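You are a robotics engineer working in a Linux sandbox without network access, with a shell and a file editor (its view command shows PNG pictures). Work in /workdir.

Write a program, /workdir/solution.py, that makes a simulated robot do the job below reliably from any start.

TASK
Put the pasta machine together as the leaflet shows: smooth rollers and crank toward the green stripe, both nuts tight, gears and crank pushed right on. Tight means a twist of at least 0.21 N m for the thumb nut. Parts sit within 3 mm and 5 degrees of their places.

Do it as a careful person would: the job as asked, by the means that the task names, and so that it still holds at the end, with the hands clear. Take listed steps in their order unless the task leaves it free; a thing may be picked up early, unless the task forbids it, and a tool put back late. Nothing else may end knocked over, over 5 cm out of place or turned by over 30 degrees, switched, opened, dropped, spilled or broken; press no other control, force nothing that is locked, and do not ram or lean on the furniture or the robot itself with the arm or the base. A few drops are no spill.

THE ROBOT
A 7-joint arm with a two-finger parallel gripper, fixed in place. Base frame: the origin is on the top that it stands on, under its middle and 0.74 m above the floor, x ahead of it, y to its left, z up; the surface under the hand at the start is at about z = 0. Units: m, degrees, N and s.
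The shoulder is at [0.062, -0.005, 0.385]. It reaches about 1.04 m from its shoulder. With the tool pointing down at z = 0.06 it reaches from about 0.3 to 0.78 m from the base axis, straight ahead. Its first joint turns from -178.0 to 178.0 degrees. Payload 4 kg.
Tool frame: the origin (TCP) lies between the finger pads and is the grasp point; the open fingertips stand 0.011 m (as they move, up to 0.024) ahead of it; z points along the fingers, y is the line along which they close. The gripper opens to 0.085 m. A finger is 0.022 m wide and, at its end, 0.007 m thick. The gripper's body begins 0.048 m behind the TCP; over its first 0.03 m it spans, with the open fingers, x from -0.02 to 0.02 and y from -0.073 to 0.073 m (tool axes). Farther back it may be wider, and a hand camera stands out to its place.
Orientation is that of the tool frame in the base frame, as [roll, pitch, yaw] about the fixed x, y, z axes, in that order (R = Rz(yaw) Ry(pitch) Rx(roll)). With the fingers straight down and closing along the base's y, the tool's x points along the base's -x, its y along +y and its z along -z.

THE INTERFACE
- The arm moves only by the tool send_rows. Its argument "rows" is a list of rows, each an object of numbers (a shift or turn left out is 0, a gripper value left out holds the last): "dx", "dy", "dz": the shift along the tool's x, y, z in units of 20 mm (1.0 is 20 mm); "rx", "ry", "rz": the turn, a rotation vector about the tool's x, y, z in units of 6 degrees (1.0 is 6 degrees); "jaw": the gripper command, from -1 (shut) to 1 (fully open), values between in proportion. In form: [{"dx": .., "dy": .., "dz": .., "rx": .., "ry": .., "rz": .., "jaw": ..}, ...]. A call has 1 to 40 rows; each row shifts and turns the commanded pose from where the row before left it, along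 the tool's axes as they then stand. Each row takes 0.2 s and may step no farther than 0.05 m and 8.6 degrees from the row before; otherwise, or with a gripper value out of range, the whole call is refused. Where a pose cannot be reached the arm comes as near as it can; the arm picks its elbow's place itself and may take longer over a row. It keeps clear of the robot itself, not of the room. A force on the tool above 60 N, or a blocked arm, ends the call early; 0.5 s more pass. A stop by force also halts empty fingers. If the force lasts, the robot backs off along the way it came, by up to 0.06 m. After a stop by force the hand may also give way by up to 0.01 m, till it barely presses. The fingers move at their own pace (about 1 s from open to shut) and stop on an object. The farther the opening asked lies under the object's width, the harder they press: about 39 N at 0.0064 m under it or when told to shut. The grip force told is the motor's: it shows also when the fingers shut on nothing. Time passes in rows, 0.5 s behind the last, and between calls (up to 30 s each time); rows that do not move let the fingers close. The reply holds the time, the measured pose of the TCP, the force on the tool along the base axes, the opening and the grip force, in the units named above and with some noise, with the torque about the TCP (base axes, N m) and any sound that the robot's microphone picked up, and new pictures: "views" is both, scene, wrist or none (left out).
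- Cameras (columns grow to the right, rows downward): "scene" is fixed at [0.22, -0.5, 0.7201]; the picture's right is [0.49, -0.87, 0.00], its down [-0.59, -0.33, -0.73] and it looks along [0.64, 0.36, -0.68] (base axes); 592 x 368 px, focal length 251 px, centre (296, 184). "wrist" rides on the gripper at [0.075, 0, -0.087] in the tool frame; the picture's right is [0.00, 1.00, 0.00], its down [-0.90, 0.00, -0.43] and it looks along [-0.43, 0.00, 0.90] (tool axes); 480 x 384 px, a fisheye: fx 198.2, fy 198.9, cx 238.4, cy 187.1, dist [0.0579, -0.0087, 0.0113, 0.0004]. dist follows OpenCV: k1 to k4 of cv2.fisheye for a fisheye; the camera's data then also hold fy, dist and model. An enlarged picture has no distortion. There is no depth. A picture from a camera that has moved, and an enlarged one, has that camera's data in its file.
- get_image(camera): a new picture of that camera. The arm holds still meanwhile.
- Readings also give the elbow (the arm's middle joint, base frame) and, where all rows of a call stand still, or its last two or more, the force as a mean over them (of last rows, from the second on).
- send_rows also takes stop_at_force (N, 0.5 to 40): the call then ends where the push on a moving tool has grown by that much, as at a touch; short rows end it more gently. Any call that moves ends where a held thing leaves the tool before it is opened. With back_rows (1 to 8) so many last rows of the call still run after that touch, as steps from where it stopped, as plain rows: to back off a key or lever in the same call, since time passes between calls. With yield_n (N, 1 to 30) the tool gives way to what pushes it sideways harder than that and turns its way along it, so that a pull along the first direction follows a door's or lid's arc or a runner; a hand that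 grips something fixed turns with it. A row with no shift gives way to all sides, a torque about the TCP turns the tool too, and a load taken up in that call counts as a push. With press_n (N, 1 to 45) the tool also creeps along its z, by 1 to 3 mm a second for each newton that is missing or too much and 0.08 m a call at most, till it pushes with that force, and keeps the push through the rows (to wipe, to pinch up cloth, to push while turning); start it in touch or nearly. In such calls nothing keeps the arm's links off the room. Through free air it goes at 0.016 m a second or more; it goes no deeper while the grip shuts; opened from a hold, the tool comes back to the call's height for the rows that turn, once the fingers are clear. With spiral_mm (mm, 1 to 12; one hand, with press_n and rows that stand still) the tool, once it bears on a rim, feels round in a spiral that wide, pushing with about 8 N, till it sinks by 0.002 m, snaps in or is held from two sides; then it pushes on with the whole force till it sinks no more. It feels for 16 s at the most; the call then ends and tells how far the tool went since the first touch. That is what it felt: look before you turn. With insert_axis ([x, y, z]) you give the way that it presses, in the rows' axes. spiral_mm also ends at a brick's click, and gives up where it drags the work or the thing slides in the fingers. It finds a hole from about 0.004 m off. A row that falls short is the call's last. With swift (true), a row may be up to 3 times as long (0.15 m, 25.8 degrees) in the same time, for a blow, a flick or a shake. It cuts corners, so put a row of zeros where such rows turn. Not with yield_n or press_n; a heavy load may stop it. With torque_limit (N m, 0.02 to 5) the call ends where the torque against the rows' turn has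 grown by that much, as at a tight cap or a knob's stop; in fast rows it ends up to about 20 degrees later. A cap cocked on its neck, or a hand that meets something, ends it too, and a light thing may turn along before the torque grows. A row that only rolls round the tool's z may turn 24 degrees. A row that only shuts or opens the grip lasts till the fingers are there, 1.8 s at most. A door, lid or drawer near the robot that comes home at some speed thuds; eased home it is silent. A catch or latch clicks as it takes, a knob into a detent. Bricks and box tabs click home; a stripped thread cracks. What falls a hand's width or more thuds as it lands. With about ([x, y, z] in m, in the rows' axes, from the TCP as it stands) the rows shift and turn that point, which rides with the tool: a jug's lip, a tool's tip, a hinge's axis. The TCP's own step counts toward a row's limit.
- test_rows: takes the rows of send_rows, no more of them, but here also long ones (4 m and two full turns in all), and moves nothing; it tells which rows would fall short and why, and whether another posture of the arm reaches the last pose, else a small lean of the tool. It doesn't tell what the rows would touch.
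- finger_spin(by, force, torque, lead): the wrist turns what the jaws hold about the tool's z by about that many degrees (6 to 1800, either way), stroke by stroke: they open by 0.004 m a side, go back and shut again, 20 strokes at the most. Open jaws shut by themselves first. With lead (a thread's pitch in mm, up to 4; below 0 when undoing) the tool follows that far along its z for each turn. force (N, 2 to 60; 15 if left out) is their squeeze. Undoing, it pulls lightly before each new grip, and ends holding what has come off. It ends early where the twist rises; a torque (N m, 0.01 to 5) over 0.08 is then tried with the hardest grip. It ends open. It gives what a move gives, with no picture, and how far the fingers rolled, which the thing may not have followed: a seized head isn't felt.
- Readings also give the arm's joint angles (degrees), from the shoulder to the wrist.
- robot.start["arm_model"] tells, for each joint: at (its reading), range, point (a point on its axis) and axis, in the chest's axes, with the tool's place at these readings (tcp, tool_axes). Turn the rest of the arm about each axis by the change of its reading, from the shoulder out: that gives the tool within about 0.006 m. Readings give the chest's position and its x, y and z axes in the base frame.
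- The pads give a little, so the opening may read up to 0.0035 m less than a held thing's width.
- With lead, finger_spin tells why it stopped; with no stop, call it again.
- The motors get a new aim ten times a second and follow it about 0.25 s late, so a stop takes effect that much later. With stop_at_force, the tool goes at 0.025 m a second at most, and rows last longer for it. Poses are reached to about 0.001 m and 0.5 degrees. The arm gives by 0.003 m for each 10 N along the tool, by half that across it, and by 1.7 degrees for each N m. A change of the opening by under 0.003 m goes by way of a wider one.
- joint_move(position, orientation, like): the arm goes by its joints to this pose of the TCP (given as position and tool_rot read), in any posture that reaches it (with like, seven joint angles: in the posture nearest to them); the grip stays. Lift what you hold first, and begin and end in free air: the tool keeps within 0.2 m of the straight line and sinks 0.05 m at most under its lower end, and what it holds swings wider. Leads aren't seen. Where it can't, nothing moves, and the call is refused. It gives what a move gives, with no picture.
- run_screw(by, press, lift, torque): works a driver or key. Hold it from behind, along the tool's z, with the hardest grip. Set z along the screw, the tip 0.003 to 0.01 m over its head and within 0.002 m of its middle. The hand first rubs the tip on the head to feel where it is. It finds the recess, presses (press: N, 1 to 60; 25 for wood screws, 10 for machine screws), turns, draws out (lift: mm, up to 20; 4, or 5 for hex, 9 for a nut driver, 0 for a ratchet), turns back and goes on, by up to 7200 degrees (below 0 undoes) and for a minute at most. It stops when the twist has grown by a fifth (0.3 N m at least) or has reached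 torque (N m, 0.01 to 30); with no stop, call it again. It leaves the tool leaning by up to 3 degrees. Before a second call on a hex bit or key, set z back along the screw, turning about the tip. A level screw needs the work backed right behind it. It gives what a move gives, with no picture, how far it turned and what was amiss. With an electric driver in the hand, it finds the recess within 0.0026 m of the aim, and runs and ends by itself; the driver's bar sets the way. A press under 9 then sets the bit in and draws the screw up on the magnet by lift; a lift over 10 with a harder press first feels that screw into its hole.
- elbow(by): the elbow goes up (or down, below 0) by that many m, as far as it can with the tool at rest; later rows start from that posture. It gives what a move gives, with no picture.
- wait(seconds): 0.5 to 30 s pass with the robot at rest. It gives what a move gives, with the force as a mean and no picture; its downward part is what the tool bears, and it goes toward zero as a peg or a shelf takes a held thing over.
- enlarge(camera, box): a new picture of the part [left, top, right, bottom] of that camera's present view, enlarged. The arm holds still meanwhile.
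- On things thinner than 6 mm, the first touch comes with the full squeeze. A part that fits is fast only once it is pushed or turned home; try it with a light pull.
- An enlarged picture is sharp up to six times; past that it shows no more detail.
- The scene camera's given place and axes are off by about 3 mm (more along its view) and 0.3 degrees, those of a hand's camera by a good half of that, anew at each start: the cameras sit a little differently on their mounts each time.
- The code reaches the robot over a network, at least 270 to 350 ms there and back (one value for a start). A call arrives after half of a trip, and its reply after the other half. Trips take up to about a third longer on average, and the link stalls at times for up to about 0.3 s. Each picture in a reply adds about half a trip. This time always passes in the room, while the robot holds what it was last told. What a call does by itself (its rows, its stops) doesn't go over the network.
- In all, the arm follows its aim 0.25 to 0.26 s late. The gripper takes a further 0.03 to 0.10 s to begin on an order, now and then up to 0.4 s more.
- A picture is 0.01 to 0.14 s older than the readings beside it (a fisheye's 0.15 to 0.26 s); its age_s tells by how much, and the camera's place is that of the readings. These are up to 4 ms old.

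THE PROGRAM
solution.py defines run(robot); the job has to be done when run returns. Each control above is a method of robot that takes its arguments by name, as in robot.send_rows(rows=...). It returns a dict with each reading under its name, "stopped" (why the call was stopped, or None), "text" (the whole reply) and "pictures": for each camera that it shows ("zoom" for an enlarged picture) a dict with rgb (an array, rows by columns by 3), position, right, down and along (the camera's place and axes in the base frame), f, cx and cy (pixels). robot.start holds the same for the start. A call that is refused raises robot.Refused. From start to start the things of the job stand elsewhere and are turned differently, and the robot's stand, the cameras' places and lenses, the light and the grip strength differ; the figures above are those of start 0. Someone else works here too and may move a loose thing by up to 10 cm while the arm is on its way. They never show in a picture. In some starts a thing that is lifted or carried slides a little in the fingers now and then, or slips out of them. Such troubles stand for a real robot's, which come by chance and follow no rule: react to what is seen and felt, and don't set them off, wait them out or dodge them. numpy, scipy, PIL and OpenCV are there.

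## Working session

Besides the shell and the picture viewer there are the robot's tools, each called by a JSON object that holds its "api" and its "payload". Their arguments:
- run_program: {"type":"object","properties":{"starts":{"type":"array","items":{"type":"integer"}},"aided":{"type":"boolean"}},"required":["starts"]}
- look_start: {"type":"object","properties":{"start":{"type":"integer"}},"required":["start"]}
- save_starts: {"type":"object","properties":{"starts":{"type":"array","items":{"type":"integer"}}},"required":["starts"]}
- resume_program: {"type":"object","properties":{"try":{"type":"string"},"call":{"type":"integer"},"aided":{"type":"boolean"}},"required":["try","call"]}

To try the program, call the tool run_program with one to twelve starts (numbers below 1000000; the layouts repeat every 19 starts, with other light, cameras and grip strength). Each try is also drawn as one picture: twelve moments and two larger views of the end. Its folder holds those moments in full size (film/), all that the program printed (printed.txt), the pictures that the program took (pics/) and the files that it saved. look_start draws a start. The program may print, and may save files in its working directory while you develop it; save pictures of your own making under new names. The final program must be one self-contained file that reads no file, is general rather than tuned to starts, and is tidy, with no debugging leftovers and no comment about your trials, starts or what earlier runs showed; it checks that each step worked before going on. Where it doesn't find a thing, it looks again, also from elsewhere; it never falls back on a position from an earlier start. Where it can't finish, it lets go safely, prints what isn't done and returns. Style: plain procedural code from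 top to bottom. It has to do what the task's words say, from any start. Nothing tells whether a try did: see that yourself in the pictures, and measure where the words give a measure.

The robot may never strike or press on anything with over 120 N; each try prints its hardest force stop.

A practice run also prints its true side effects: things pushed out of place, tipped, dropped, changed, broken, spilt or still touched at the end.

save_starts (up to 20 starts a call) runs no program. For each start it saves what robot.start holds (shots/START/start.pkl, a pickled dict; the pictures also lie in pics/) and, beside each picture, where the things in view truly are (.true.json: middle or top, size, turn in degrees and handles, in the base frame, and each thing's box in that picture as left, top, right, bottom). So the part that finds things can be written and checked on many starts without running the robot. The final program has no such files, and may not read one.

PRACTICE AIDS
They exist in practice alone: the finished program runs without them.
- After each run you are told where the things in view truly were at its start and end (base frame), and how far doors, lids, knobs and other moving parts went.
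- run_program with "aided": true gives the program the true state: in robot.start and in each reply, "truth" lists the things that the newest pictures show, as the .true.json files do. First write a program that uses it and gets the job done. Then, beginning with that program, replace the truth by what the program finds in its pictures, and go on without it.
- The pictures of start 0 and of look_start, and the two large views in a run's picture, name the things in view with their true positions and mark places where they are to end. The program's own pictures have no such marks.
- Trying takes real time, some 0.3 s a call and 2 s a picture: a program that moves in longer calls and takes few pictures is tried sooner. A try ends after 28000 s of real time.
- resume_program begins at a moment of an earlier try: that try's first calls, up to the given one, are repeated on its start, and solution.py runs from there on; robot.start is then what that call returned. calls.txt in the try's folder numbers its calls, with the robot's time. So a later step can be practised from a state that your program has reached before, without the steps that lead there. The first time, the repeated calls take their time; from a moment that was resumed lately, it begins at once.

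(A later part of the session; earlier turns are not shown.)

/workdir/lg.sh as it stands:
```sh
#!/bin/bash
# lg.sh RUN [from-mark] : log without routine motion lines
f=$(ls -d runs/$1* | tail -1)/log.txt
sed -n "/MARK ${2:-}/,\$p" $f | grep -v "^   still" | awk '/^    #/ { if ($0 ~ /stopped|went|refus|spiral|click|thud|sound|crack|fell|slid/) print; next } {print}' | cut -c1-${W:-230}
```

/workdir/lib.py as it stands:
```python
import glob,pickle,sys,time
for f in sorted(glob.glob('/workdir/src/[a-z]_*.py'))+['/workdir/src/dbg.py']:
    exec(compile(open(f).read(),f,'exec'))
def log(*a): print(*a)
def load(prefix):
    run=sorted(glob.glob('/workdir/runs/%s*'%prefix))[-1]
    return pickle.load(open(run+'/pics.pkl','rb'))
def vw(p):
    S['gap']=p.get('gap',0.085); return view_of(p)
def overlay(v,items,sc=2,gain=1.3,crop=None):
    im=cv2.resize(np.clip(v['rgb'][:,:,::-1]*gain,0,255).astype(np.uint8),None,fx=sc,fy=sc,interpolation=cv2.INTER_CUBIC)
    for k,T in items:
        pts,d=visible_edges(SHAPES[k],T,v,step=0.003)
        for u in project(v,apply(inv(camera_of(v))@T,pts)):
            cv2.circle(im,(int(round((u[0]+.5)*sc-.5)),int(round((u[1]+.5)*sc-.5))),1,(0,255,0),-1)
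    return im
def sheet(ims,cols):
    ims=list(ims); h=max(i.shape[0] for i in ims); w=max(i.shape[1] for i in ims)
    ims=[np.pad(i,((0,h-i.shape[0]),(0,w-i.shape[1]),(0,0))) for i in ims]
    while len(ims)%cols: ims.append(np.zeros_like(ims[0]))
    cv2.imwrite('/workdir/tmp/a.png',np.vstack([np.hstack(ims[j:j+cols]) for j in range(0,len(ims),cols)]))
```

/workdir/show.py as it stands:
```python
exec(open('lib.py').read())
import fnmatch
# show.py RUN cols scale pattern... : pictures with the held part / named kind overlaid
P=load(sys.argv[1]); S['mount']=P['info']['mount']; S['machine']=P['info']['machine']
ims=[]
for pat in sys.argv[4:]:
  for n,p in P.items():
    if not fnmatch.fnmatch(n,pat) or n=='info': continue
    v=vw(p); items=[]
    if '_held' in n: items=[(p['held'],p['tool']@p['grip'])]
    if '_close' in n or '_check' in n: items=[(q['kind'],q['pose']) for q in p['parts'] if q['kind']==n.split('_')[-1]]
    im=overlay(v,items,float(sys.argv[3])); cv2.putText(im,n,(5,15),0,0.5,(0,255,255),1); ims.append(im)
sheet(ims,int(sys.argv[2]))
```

```bash
cd /workdir; W=170 ./lg.sh 019_start21 | head -40;  echo; W=170 ./lg.sh 019_start29 | head -42; sed -n 88,113p runs/019_start29/log.txt | cut -c1-250; python3 show.py 019_start21 4 1 '*held_chute' '*check*' '*after_frame2' '*trouble'
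```

```text
== MARK setup call 0 real 0
base guess (537.8 95.7 0.0 | 0.0 0.0 45.0) 0.5674931129476584
cal (540.9 95.4 0.0 | 0.0 0.0 45.1) 0.8269841269841269 [0.9679 0.7927 1.8525] [-0.1505 -0.044   0.0176]
  part base (0.0 0.0 0.0 | 0.0 0.0 0.0) 0.00
  part leaflet (-44.0 228.0 0.0 | 0.0 0.0 0.0) 0.48
  part nut (-157.6 -40.0 0.0 | 0.0 0.0 0.0) 0.88
  part gear (-19.0 -181.6 0.0 | 0.0 0.0 0.0) 0.87
  part gear (-73.9 -211.0 0.0 | 0.0 0.0 0.0) 0.86
  part nut (154.8 -92.1 0.0 | 0.0 0.0 0.0) 0.85
  part gear (144.3 -139.7 0.0 | 0.0 0.0 0.0) 0.84
  part gear (-135.6 -102.7 0.0 | 0.0 0.0 0.0) 0.83
  part tie (5.3 -140.9 0.0 | 0.0 0.0 0.2) 0.82
  part smooth (-307.5 -121.3 0.0 | 0.0 0.0 2.2) 0.81
  part smooth (-251.6 -185.6 0.0 | 0.0 0.0 4.5) 0.79
  part grooved (298.7 -186.5 0.0 | 0.0 0.0 2.5) 0.76
  part crank (314.3 65.5 0.0 | 0.0 0.0 -94.2) 0.74
  part grooved (313.3 -94.2 0.0 | 0.0 0.0 160.8) 0.68
  part chute (-361.4 -0.3 0.0 | 0.0 0.0 162.1) 0.65
  part frame (-166.9 97.7 0.0 | 0.0 0.0 173.1) 0.61
  part frame (166.5 66.2 0.0 | 0.0 0.0 168.9) 0.57
  part bar (249.6 108.2 0.0 | 0.0 0.0 22.0) 0.53
  part bar (-226.0 99.5 0.0 | 0.0 0.0 173.1) 0.42
== MARK frame1 call 47 real 125
plan frame (-166.8 97.4 0.0 | 0.0 0.0 173.1) ('(0.0 0.0 124.6 | 0.0 -0.0 90.0)', '(-80.0 0.0 10.0 | 0.0 0.0 0.0)')
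  close frame (-0.5 0.2 0.0 | 0.0 0.0 0.0) 0.85
  held frame (0.1 -0.0 -0.2 | 0.0 0.2 0.0) 0.78
    #64 t132 (-79.4 0.9 139.1 | -0.2 0.0 89.9) F [-1.   0.1 -2.7] M [ 0.01 -0.05  0.03] g15.9/40 q 2 38 -5 110 5 32 -55 stopped in row 3: FORCE
  in 3.7 True
    #65 t144 (-79.6 2.5 135.3 | 0.6 -0.3 88.6) F [ 0.9 -1.8 -1.2] M [ 0.18 -0.06  0.03] g15.9/40 q 3 39 -3 110 4 32 -56 the tool went since the first touch: [-0.001, 0.00
    #66 t145 (-79.5 2.5 135.3 | 0.6 -0.2 88.6) F [-0.1 -1.7 -4.1] M [-0.16  0.03  0.04] g15.9/40 q 3 39 -3 110 4 32 -56 stopped in row 2: FORCE
  in -0.1 True
  seat frame (-0.8 2.4 -0.1 | 0.4 0.6 -1.4)
  check frame (-1.0 1.7 0.3 | 0.0 0.0 0.0) 0.60
== MARK frame2 call 70 real 214
plan frame (166.2 65.8 0.0 | 0.0 0.0 169.0) ('(0.0 0.0 124.6 | 0.0 -0.0 90.0)', '(80.0 0.0 10.0 | 0.0 0.0 0.0)')
  close frame (-0.6 -0.4 0.0 | 0.0 0.0 0.1) 0.85
  held frame (0.3 -0.0 0.1 | -0.0 -0.1 -0.0) 0.84
    #87 t197 (79.7 -0.1 135.1 | 0.1 -0.1 90.0) F [-0.8 -0.4 -2.7] M [-0.04 -0.01 -0.03] g15.9/40 q 27 51 21 82 -21 51 -45 stopped in row 7: FORCE
  in 0.8 True
  seat frame (-0.5 0.6 0.8 | 0.1 0.1 0.0)

== MARK setup call 0 real 0
base guess (542.1 164.4 0.0 | 0.0 0.0 45.2) 0.6584022038567493
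cal (541.2 166.3 0.0 | 0.0 0.0 45.2) 0.8222879684418146 [ 1.626  -1.3342 -2.0795] [-0.1293 -0.0105 -0.036 ]
  part base (0.0 0.0 0.0 | 0.0 0.0 0.0) 0.00
  part leaflet (68.0 200.0 0.0 | 0.0 0.0 0.0) 0.49
  part nut (-181.9 -75.1 0.0 | 0.0 0.0 0.0) 0.87
  part gear (-29.6 -187.8 0.0 | 0.0 0.0 0.0) 0.87
  part gear (-76.0 -157.5 0.0 | 0.0 0.0 0.0) 0.86
  part gear (28.5 -184.3 0.0 | 0.0 0.0 0.0) 0.86
  part gear (79.1 -206.5 0.0 | 0.0 0.0 0.0) 0.83
  part nut (144.2 -86.6 0.0 | 0.0 0.0 0.0) 0.80
  part tie (-25.0 -110.0 0.0 | 0.0 0.0 0.6) 0.78
  part smooth (-281.2 -214.5 0.0 | 0.0 0.0 177.0) 0.76
  part smooth (-277.3 -149.9 0.0 | 0.0 0.0 173.5) 0.76
  part grooved (316.3 -65.7 0.0 | 0.0 0.0 8.5) 0.75
  part crank (312.0 148.6 0.0 | 0.0 0.0 -91.1) 0.74
  part grooved (239.3 -173.4 0.0 | 0.0 0.0 173.5) 0.73
  part bar (223.4 94.2 0.0 | 0.0 0.0 174.7) 0.65
  part chute (-291.8 193.1 0.0 | 0.0 0.0 34.6) 0.65
  part frame (-172.0 89.5 0.0 | 0.0 0.0 5.9) 0.59
  part bar (-257.8 11.6 0.0 | 0.0 0.0 8.9) 0.59
  part frame (155.8 60.3 0.0 | 0.0 0.0 167.2) 0.58
== MARK frame1 call 49 real 125
plan frame (-171.8 89.5 0.0 | 0.0 0.0 5.9) ('(0.0 0.0 124.6 | 0.0 -0.0 90.0)', '(-80.0 -0.0 10.0 | 0.0 0.0 0.0)')
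  close frame (-0.2 -0.3 0.0 | 0.0 0.0 0.0) 0.86
  held frame (-0.4 0.0 0.1 | 0.0 -0.3 -0.0) 0.87
    #66 t119 (-79.9 -0.4 138.8 | -0.1 0.0 90.1) F [-1.1  0.7 -3.9] M [-0.04 -0.11  0.01] g15.7/32 q 19 39 7 108 -8 34 -52 stopped in row 4: FORCE
  in 5.7 True
    #67 t127 (-81.2 -0.9 133.2 | -1.0 0.4 90.2) F [-1.1  0.6 -2.5] M [-0.06 -0.04 -0.02] g15.7/33 q 18 39 6 109 -8 31 -51 the tool went since the first touch: [-0.0013, -
    #68 t129 (-80.5 -0.9 133.3 | -0.6 0.4 90.1) F [-0.8 -0.6 -2.8] M [ 0.01 -0.01 -0.03] g15.7/33 q 19 40 7 108 -8 32 -51 stopped in row 2: FORCE
  in 0.2 True
  seat frame (0.8 -1.1 0.2 | -0.5 -0.6 0.1)
  check frame (0.4 0.2 0.0 | 0.0 0.0 0.0) 0.85
== MARK frame2 call 72 real 209
plan frame (155.5 60.3 0.0 | 0.0 0.0 167.3) ('(0.0 0.0 124.6 | 0.0 -0.0 90.0)', '(80.0 -0.0 10.0 | 0.0 0.0 0.0)')
  close frame (0.1 0.5 0.0 | 0.0 0.0 0.0) 0.86
  held frame (0.5 0.0 0.4 | 0.0 0.4 0.0) 0.45
    #88 t176 (80.6 -0.2 153.4 | 0.0 0.0 90.0) F [-1.3  2.9 -1.6] M [-0.06  0.03 -0.04] g16.0/33 q 34 52 23 75 -22 56 -52 stopped in row 30: FORCE
  in 18.5 True
    #89 t184 (78.7 1.0 153.0 | -1.2 0.3 89.7) F [ 0.1  0.2 -2.1] M [-0.06 -0.03  0.01] g16.0/33 q 34 52 22 78 -22 54 -52 the tool went since the first touch: [-0.0019, -0
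    #90 t185 (78.7 1.3 152.9 | -1.0 0.3 89.6) F [-0.7  0.4 -2.1] M [-0.05  0.05 -0.03] g16.0/33 q 34 52 22 77 -22 54 -52 stopped in row 3: FORCE
  in 18.0 True
    #79 t149 (154.6 59.8 125.2 | 0.1 0.1 -102.6) F [-0.2  0.6  1.6] M [-0.02  0.04  0.01] g16.0/33 q 19 63 -26 61 27 62 78
    #80 t151 (155.2 60.2 148.5 | 0.1 0.1 -102.6) F [ 0.1 -0.2 -2.4] M [-0.   -0.03  0.  ] g16.0/33 q 19 61 -27 60 26 64 78
    #81 t153 (154.6 60.5 150.0 | 0.1 0.1 -102.6) F [-0.3  0.1 -2.7] M [-0.   -0.01  0.  ] g16.0/33 q 26 58 -9 60 8 62 88 short: row 1
    #82 t162 (100.2 9.7 324.0 | -0.2 0.0 124.6) F [-0.5 -0.5 -2.5] M [ 0.01 -0.02 -0.02] g16.0/33 q 32 44 18 58 -13 80 -27
    #83 t164 (80.1 0.3 301.8 | -0.1 -0.0 90.0) F [ 0.1 -0.  -4.3] M [-0.03  0.03  0.  ] g16.0/33 q 35 43 25 65 -17 75 -56
  held frame (0.5 0.0 0.4 | 0.0 0.4 0.0) 0.45
    #85 t166 (80.1 0.1 302.3 | -0.1 -0.0 90.0) F [ 0.3 -0.1 -3.5] M [0.01 0.01 0.  ] g16.0/33 q 34 43 25 65 -17 76 -56
    #86 t167 (80.6 -0.8 298.9 | 0.0 0.0 90.0) F [ 0.1  0.1 -4. ] M [-0.01  0.01  0.  ] g16.0/33 q 34 43 25 65 -17 75 -56
    #87 t169 (81.0 -1.3 290.7 | 0.0 -0.1 90.0) F [ 1.2  0.2 -2.8] M [ 0.17 -0.04 -0.02] g16.0/32 q 34 44 25 66 -18 74 -56
    #88 t176 (80.6 -0.2 153.4 | 0.0 0.0 90.0) F [-1.3  2.9 -1.6] M [-0.06  0.03 -0.04] g16.0/33 q 34 52 23 75 -22 56 -52 stopped in row 30: FORCE
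  in 18.5 True
    #89 t184 (78.7 1.0 153.0 | -1.2 0.3 89.7) F [ 0.1  0.2 -2.1] M [-0.06 -0.03  0.01] g16.0/33 q 34 52 22 78 -22 54 -52 the tool went since the first touch: [-0.0019, -0.0008, -0.0003] stopped in row 10: it sank and bears again, or is held from two 
    #90 t185 (78.7 1.3 152.9 | -1.0 0.3 89.6) F [-0.7  0.4 -2.1] M [-0.05  0.05 -0.03] g16.0/33 q 34 52 22 77 -22 54 -52 stopped in row 3: FORCE
  in 18.0 True
    #91 t203 (80.6 1.8 152.8 | -0.3 0.9 91.8) F [-5.  -3.4  6.7] M [-0.03  0.28 -0.28] g16.0/33 q 34 52 22 76 -20 55 -52 the tool went since the first touch: [0.0001, 0.0016, -0.0002]
    #92 t204 (80.3 1.7 152.7 | -0.3 0.8 91.6) F [-0.6 -0.9 -3.5] M [ 0.    0.03 -0.05] g16.0/33 q 34 52 22 76 -20 55 -52 stopped in row 2: FORCE
  in 17.8 True
    #93 t211 (79.6 1.3 301.3 | -0.3 0.8 91.7) F [ 0.2 -0.1 -3.5] M [ 0.02 -0.01  0.  ] g16.0/32 q 35 42 24 66 -16 74 -55
    #94 t213 (80.5 0.1 302.4 | 0.0 0.3 90.3) F [-1.1  0.1 -3.3] M [-0.01 -0.04 -0.01] g16.0/33 q 34 43 24 65 -16 75 -56
  held frame (0.2 -0.0 -0.2 | 0.0 0.3 -0.0) 0.50
    #96 t214 (80.4 0.4 299.0 | 0.0 0.2 90.3) F [ 0.3  0.1 -4.5] M [0.01 0.01 0.02] g16.0/33 q 34 43 24 66 -17 75 -56
    #97 t216 (80.5 -0.6 290.8 | 0.0 0.3 90.3) F [ 0.6  0.2 -2.7] M [-0.01 -0.02  0.03] g16.0/33 q 34 43 24 66 -17 74 -56
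    #98 t223 (80.1 -0.0 153.1 | 0.0 0.1 89.9) F [-0.4  1.6 -2.3] M [-0.11 -0.03 -0.01] g16.0/33 q 33 52 21 76 -20 56 -54 stopped in row 30: FORCE
  in 18.2 True
    #99 t240 (80.6 1.6 152.2 | 0.7 -0.1 89.5) F [-1.2  0.1 -1.6] M [-0.11  0.03 -0.01] g16.0/33 q 33 53 21 75 -19 57 -54 the tool went since the first touch: [-0.0011, 0.001, -0.0008] stopped in row 10: it sank and bears again, or is held from two si
    #100 t241 (80.8 1.7 152.2 | 0.7 -0.1 89.5) F [-0.2 -0.5 -2. ] M [ 0.08 -0.01  0.01] g16.0/33 q 33 53 21 75 -19 57 -55 stopped in row 3: FORCE
```

View /workdir/tmp/a.png

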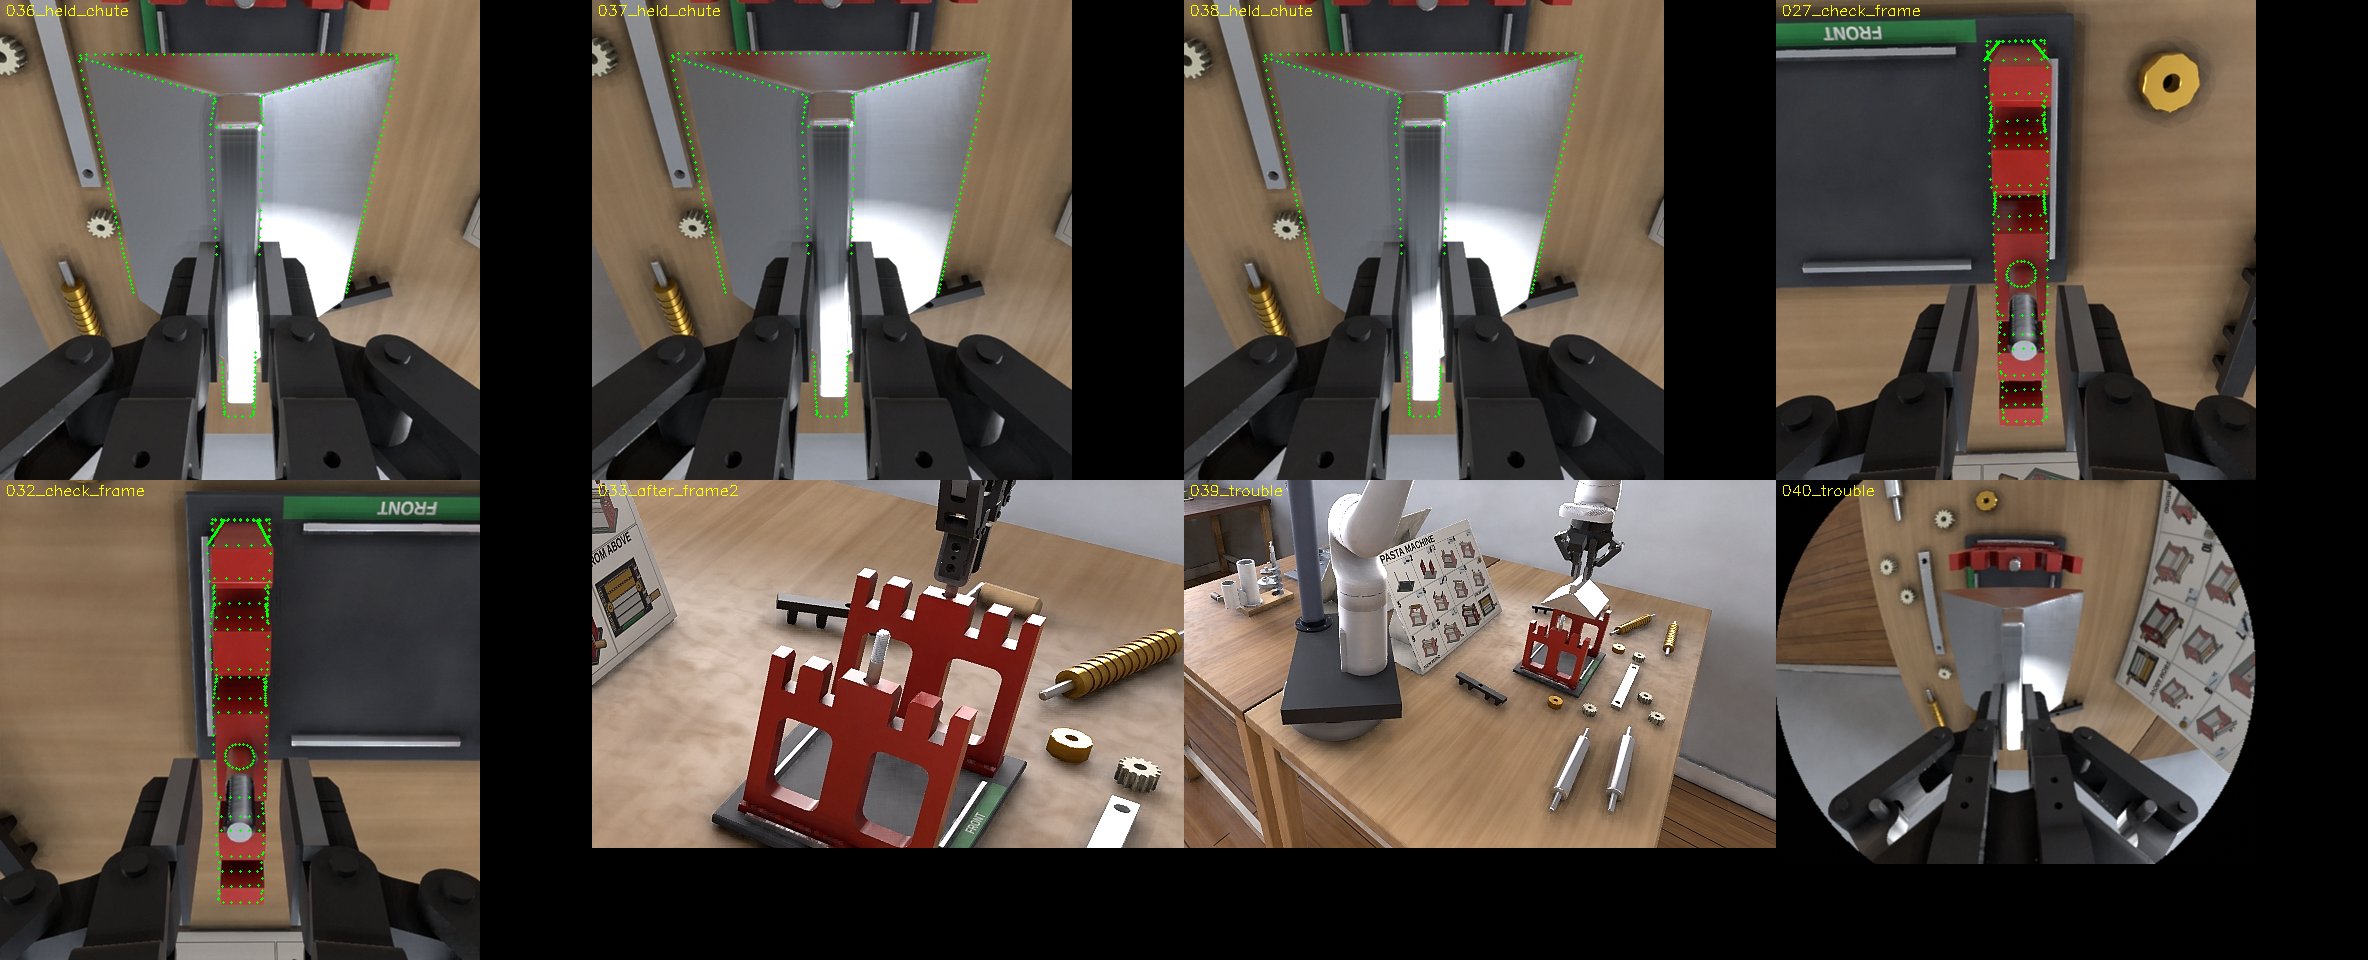

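```bash
cd /workdir; wc -l src/*.py *.py
```

```text
    84 src/a_geo.py
   224 src/b_shapes.py
    84 src/c_arm.py
   113 src/d_travel.py
    52 src/dbg.py
   217 src/e_see.py
   105 src/f_machine.py
   269 src/g_survey.py
   222 src/h_plan.py
   168 src/i_hand.py
   186 src/j_steps.py
    97 dims.py
     4 dl.py
    17 draw.py
    71 dry.py
    34 e1.py
    51 e2.py
    19 e3.py
    21 e4.py
    17 e5.py
     4 ed.py
    44 kin.py
    21 lib.py
    71 m1.py
    11 mk.py
    10 mont.py
    14 sheet.py
    13 show.py
  1795 solution.py
    20 st.py
    24 t1.py
    19 t10.py
    30 t11.py
    14 t12.py
    19 t2.py
    32 t3.py
    32 t4.py
    22 t5.py
    21 t6.py
    19 t7.py
    12 t8.py
    30 t9.py
    18 tcal.py
    41 tcal2.py
    27 tdet.py
     7 theld.py
    22 tlay.py
     5 tplan.py
    74 vis.py
     5 x0.py
    24 x1.py
    18 x2.py
    68 xlib.py
  4641 total
```

```bash
cd /workdir; cat src/a_geo.py src/b_shapes.py src/c_arm.py
```

```text
import re

import cv2
import numpy as np
from scipy.spatial.transform import Rotation

X, Y, Z = np.eye(3)
MM = 0.001

# The robot, its last reading, the hand camera's correction and all that is known of the table.
S = {}


class Trouble(Exception):
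    """A step did not work."""


class Dropped(Trouble):
    """The part has left the fingers."""


# ---------------------------------------------------------------- poses (4 x 4 matrices)

def unit(v):
    return v / np.maximum(np.linalg.norm(v, axis=-1, keepdims=True), 1e-12)


def shift(x=0.0, y=0.0, z=0.0):
    T = np.eye(4)
    T[:3, 3] = x, y, z
    return T


def turn(axis, degrees):
    x, y, z = axis
    K = np.array([[0, -z, y], [z, 0, -x], [-y, x, 0]])
    a = np.radians(degrees)
    T = np.eye(4)
    T[:3, :3] += np.sin(a) * K + (1 - np.cos(a)) * K @ K
    return T


def pose(place, axes):
    T = shift(*place)
    T[:3, :3] = axes
    return T


def twist(v):
    return pose(v[:3], Rotation.from_rotvec(v[3:]).as_matrix())


def untwist(T):
    return np.r_[T[:3, 3], Rotation.from_matrix(T[:3, :3]).as_rotvec()]


def inv(T):
    return pose(-T[:3, :3].T @ T[:3, 3], T[:3, :3].T)


def apply(T, points):
    return np.asarray(points) @ T[:3, :3].T + T[:3, 3]


def flat(x, y, yaw, z=0.0):
    return shift(x, y, z) @ turn(Z, yaw)


def heading(T):
    return np.degrees(np.arctan2(T[1, 0], T[0, 0]))


def apart(A, B):
    """Distance (m) and angle (degrees) between two poses."""
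    d = untwist(inv(A) @ B)
    return np.linalg.norm(d[:3]), np.degrees(np.linalg.norm(d[3:]))


def across(axis):
    u = unit(np.cross(axis, Z if abs(axis[2]) < 0.9 else X))
    return u, np.cross(axis, u)


DOWN = turn(Y, 180)


# ---------------------------------------------------------------- shapes of the parts (written in mm)
# A shape has edges to look for (lines, rings, the sides of rods), convex solids that hide them
# and boxes that the hand keeps clear of. A part lies on its z = 0.

def new_shape():
    return {"lines": [], "rings": [], "rods": [], "solids": [], "boxes": []}


def add_lines(shape, corners, closed=True):
    corners = np.array(corners, float) * MM
    for i in range(len(corners) - (0 if closed else 1)):
        shape["lines"].append((corners[i], corners[(i + 1) % len(corners)]))


def add_ring(shape, middle, axis, radius):
    shape["rings"].append((np.array(middle) * MM, axis, radius * MM))


def add_prism(shape, profile, x):
    for end in x:
        add_lines(shape, [(end, y, z) for y, z in profile])
    for y, z in profile:
        add_lines(shape, [(x[0], y, z), (x[1], y, z)], False)


def box(x, y, z):
    return np.sort(np.array([x, y, z], float), axis=1).T * MM


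def box_solid(corners):
    return np.vstack([np.eye(3), -np.eye(3)]), np.r_[corners[1], -corners[0]]


def add_block(shape, x, y, z, edges=True):
    shape["boxes"].append(box(x, y, z))
    shape["solids"].append(box_solid(box(x, y, z)))
    if edges:
        add_prism(shape, [(y[0], z[0]), (y[1], z[0]), (y[1], z[1]), (y[0], z[1])], x)


def add_rod(shape, a, b, radius, rims=(True, True)):
    axis = unit(np.array(b, float) - a)
    for end, rim in zip((a, b), rims):
        if rim:
            add_ring(shape, end, axis, radius)
    a, b, radius = np.array(a) * MM, np.array(b) * MM, radius * MM
    shape["rods"].append((a, b, radius))
    u, v = across(axis)
    angles = np.arange(12) * np.pi / 6
    normals = np.outer(np.cos(angles), u) + np.outer(np.sin(angles), v)
    shape["solids"].append((np.vstack([normals, axis, -axis]), np.r_[normals @ a + 0.966 * radius, axis @ b, -axis @ a]))
    width = radius * (1 - np.abs(axis))
    shape["boxes"].append(np.array([np.minimum(a, b) - width, np.maximum(a, b) + width]))


def base_shape():
    shape = new_shape()
    add_block(shape, (-107, 107), (-74.7, 74.7), (0, 10), False)
    add_lines(shape, [(-107, -74.7, 10), (107, -74.7, 10), (107, 74.7, 10), (-107, 74.7, 10)])
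    for side in (-1, 1):
        add_lines(shape, [(60 * side, -62.5, 10.2), (60 * side, -73, 10.2)], False)
        add_rod(shape, (80 * side, 0, 10), (80 * side, 0, 168.8), 4, (False, False))
        add_ring(shape, (80 * side, 0, 169.8), Z, 3)
    return shape


def frame_shape():
    shape = new_shape()
    profile = [(-62, 5), (-62, 124)]
    for y in (-47, -22, 22, 47):
        profile += [(y - 6.8, 124), (y - 4.55, 119), (y - 4.55, 101), (y + 4.55, 101), (y + 4.55, 119), (y + 6.8, 124)]
    add_prism(shape, profile + [(62, 124), (62, 5)], (-8, 8))
    add_ring(shape, (0, 0, 124), Z, 4.55)
    add_block(shape, (-14, 14), (-62, 62), (0, 4))
    add_block(shape, (-8, 8), (-62, 62), (0, 101), False)
    for y in ((-62, -51.6), (-42.4, -26.6), (-17.4, 17.4), (26.6, 42.4), (51.6, 62)):
        add_block(shape, (-8, 8), y, (101, 124), False)
    return shape


def chute_shape():
    shape = new_shape()
    add_prism(shape, [(-55, 0), (-55, 4), (-6, 42), (-6, 62), (6, 62), (6, 42), (55, 4), (55, 0)], (-64, 64))
    add_block(shape, (-64, 64), (-6, 6), (0, 62), False)
    slope = unit(np.array([0, 38, 49]))
    depth = slope @ [0, 55, 4]
    shape["solids"].append((np.array([slope, slope * [1, -1, 1], X, -X, -Z]), np.array([depth, depth, 64, 64, 0]) * MM))
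    shape["boxes"] += [box((-64, 64), (-y, y), (0, z)) for y, z in ((55, 17), (38, 30), (22, 42))]
    return shape


def roller_shape():
    shape = new_shape()
    add_rod(shape, (-71, 0, 12), (71, 0, 12), 12)
    for side in (-1, 1):
        add_rod(shape, (71 * side, 0, 12), (108 * side, 0, 12), 4, (False, True))
    return shape


def bar_shape():
    shape = new_shape()
    add_block(shape, (-8, 8), (-62, 62), (13.5, 22.5))
    add_ring(shape, (0, 0, 22.5), Z, 4.85)
    for y in (-47, -22, 22, 47):
        add_block(shape, (-8, 8), (y - 3.8, y + 3.8), (0, 13.5))
    return shape


def tie_shape():
    shape = new_shape()
    add_block(shape, (-94, 94), (-9, 9), (0, 10))
    for side in (-1, 1):
        add_ring(shape, (80 * side, 0, 10), Z, 4.8)
    return shape


def nut_shape():
    shape = new_shape()
    add_rod(shape, (0, 0, 0), (0, 0, 14), 13.7)
    for z in (0, 14):
        add_ring(shape, (0, 0, z), Z, 4.3)
    return shape


def moved_shape(shape, T):
    """A shape in other axes, which must lie square to its own."""
    R = T[:3, :3]
    return {"lines": [apply(T, line) for line in shape["lines"]],
            "rings": [(apply(T, middle), R @ axis, radius) for middle, axis, radius in shape["rings"]],
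            "rods": [(apply(T, a), apply(T, b), radius) for a, b, radius in shape["rods"]],
            "solids": [(normals @ R.T, offsets + normals @ R.T @ T[:3, 3]) for normals, offsets in shape["solids"]],
            "boxes": [np.sort(apply(T, corners), axis=0) for corners in shape["boxes"]]}


def wheel_shape(spin=None):
    """A gear that stands on its rim: plain, or with its teeth turned by so many degrees."""
    shape = new_shape()
    add_rod(shape, (-7, 0, 12), (7, 0, 12), 13 if spin is None else 11, (spin is None,) * 2)
    shape["boxes"] = [box((-7, 7), (-12, 12), (0, 24))]
    for side in (-1, 1):
        add_ring(shape, (7 * side, 0, 12), X, 4.3)
    if spin is not None:
        shape["rods"] = []
        teeth = [shift(z=0.012) @ turn(X, spin + k * 360 / 14) for k in range(14)]
        flanks = np.array([(0, 10.7, -1.4), (0, 13.4, -0.8), (0, 13.4, 0.8), (0, 10.7, 1.4)]) * MM
        add_prism(shape, np.vstack([apply(T, flanks) for T in teeth])[:, 1:] / MM, (-7, 7))
        tooth = dict(new_shape(), solids=[box_solid(box((-7, 7), (0, 13.4), (-1, 1)))])
        shape["solids"] += [moved_shape(tooth, T)["solids"][0] for T in teeth]
    return shape


def crank_shape():
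    shape = new_shape()
    add_rod(shape, (0, 0, 10), (28, 0, 10), 10)
    add_block(shape, (23, 28), (8, 78), (3.5, 16.5))
    add_rod(shape, (28.5, 70, 10), (74.3, 70, 10), 9.9)
    add_ring(shape, (78, 70, 10), X, 7)
    shape["boxes"][-1][1, 0] = 0.078
    return shape


def leaflet_shape():
    shape = new_shape()
    add_lines(shape, [(-210, 60, 110), (-210, 0, 2), (210, 0, 2), (210, 60, 110)], False)
    shape["boxes"] += [box((-213, 213), (0.52 * z - 5, 230), (z, z + 36)) for z in range(0, 288, 36)]
    return shape


ON_RIM = shift(z=0.012) @ turn(Y, 90) @ shift(z=-0.007)
SHAPES = {"base": base_shape(), "frame": frame_shape(), "chute": chute_shape(), "smooth": roller_shape(),
          "grooved": roller_shape(), "bar": bar_shape(), "tie": tie_shape(), "nut": nut_shape(), "wheel": wheel_shape(),
          "gear": moved_shape(wheel_shape(), inv(ON_RIM)), "crank": crank_shape(), "leaflet": leaflet_shape()}
TEETH = {"wheel": [wheel_shape(spin) for spin in np.arange(0, 25, 1.5)]}
TEETH["gear"] = [moved_shape(shape, inv(ON_RIM)) for shape in TEETH["wheel"]]


def fingertip(gap):
    """How far the fingertips stand ahead of the tool's origin."""
    return 0.011 + 0.057 * (np.sqrt(1 - ((gap / 2 - 0.0053) / 0.057) ** 2) - 0.76)


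def finger_boxes(gap):
    tip, half = fingertip(gap) / MM, gap / 2 / MM
    boxes = []
    for side in (-1, 1):
        boxes += [box((-11, 11), (side * half, side * (half + 7)), (tip - 38, tip)),
                  box((-8, 8), (side * half, side * (half + 14)), (tip - 40, tip - 6)),
                  box((-15, 15), (side * half, side * (half + 31)), (tip - 62, tip - 38)),
                  box((-20, 20), (side * min(half, 15), side * min(half + 42, 75)), (-52, tip - 60))]
    return boxes


def hand_boxes(gap):
    wide = min(58 + gap / 3 / MM, 75)
    return finger_boxes(gap) + [box((-20, 20), (-wide, wide), (-98, -48)), box((-40, 40), (-44, 44), (-150, -96)),
                                box((-57, -33), (-35, 35), (-123, -83)), box((62, 99), (-15, 15), (-118, -81)),
                                box((30, 88), (-47, 47), (-200, -128)), box((-48, 48), (-48, 48), (-360, -150))]


def placed(T, boxes):
    """Boxes as middles, axes and half sizes in the base frame."""
    boxes = np.array(boxes)
    return apply(T, boxes.mean(1)), np.tile(T[:3, :3].T, (len(boxes), 1, 1)), (boxes[:, 1] - boxes[:, 0]) / 2


def joined(groups):
    return tuple(np.concatenate(items) for items in zip(*groups))


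def clearance(first, second):
    """The least gap between two sets of placed boxes (by separating axes); below 0 they overlap."""
    reach = np.linalg.norm(first[2], axis=1)[:, None] + np.linalg.norm(second[2], axis=1)
    i, j = np.nonzero(np.linalg.norm(first[0][:, None] - second[0], axis=2) < reach + 0.04)
    if not len(i):
        return 0.04
    a, b = first[1][i], second[1][j]
    mixed = np.cross(a[:, :, None], b[:, None]).reshape(-1, 9, 3)
    axes = np.concatenate([a, b, unit(mixed + 1e-9 * a[:, :1])], axis=1)
    gaps = np.abs(np.einsum("nkd,nd->nk", axes, first[0][i] - second[0][j]))
    gaps -= np.einsum("nke,ne->nk", np.abs(axes @ a.transpose(0, 2, 1)), first[2][i])
    gaps -= np.einsum("nke,ne->nk", np.abs(axes @ b.transpose(0, 2, 1)), second[2][j])
    return min(gaps.max(1).min(), 0.04)


# ---------------------------------------------------------------- the arm

SHOULDER = np.array([0.06, 0.0, 0.385])
UPPER_ARM, FOREARM, HAND = 0.4208, 0.3143, 0.3096
JOINT_LOW = np.array([-115, -15, -170, 16, -120, 10, -163])
JOINT_HIGH = np.array([86, 120, 170, 142, 120, 113, 163])
CAMERA = pose([0.075, 0, -0.087], [[0, -0.9021, -0.4315], [1, 0, 0], [0, -0.4315, 0.9021]])


def joints_for(T, slack=0):
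    """Elbow-up joint angles for a tool pose, or None where it is out of easy reach."""
    w = T[:3, 3] - HAND * T[:3, 2] - SHOULDER
    d = np.linalg.norm(w)
    if not 0.2 < d < UPPER_ARM + FOREARM:
        return None
    j1 = np.degrees(np.arctan2(w[1], w[0]))
    j2 = 90 - np.degrees(np.arcsin(w[2] / d) + np.arccos((UPPER_ARM**2 + d * d - FOREARM**2) / (2 * UPPER_ARM * d)))
    j4 = 180 - np.degrees(np.arccos((UPPER_ARM**2 + FOREARM**2 - d * d) / (2 * UPPER_ARM * FOREARM)))
    W = (turn(Z, j1) @ turn(Y, j2 + j4))[:3, :3].T @ T[:3, :3]
    j5 = -np.degrees(np.arctan2(W[1, 2], W[0, 2]))
    j6 = np.degrees(np.arccos(np.clip(W[2, 2], -1, 1)))
    j7 = np.degrees(np.arctan2(W[2, 1], W[2, 0]))
    q = np.array([j1, j2, 0, j4, j5, j6, j7])
    return q if np.all((q > JOINT_LOW - slack) & (q < JOINT_HIGH + slack)) else None


def tool_at(q):
    T = shift(*SHOULDER) @ turn(Z, q[0]) @ turn(Y, q[1]) @ shift(z=UPPER_ARM) @ turn(Z, -q[2])
    T = T @ turn(Y, q[3]) @ shift(z=FOREARM) @ turn(Z, -q[4]) @ turn(Y, q[5])
    return T @ turn(Z, 180 - q[6]) @ shift(z=HAND)


def note(reply):
    """Keep the readings of a reply."""
    S["reply"] = reply
    S["tool"] = pose(reply["position"], Rotation.from_euler("xyz", reply["tool_rot"], degrees=True).as_matrix())
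    S["gap"] = reply["finger_gap"]
    S["force"] = np.array(reply["contact_force"])
    S["joints"] = np.array(reply["joint angles"])
    trace(reply)
    return reply


def rows_between(A, B, step, swing):
    distance, angle = apart(A, B)
    n = int(max(1, np.ceil(distance / step), np.ceil(angle / swing)))
    d = untwist(inv(A) @ B)
    rows = []
    for i in range(n):
        move = Rotation.from_rotvec(-d[3:] * i / n).apply(d[:3]) / n / 0.02
        spin = np.degrees(d[3:]) / n / 6
        rows.append(dict(zip(("dx", "dy", "dz", "rx", "ry", "rz"), np.r_[move, spin].tolist())))
    return rows


def send(rows, **options):
    for i in range(0, len(rows), 40):
        reply = note(S["robot"].send_rows(rows=rows[i:i + 40], **options))
        if reply["stopped"]:
            break
    return reply["stopped"]


def follow(poses, step=0.04, swing=8.0, rest=0, **options):
    """Go through the poses in straight lines; returns why the arm stopped early, if it did."""
    rows = []
    for A, B in zip([S["tool"]] + poses[:-1], poses):
        rows += rows_between(A, B, step, swing)
    return send(rows + [{"dz": 0.0}] * rest, **options)


def holding():
    return -0.004 < S["gap"] - S["width"] < 0.0025


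def still_holding():
    if S["held"] and not holding():
        raise Dropped("it slipped from the fingers")


def set_gap(gap):
    return send([{"jaw": float(np.clip(gap / 0.0425 - 1, -1, 1))}])
```

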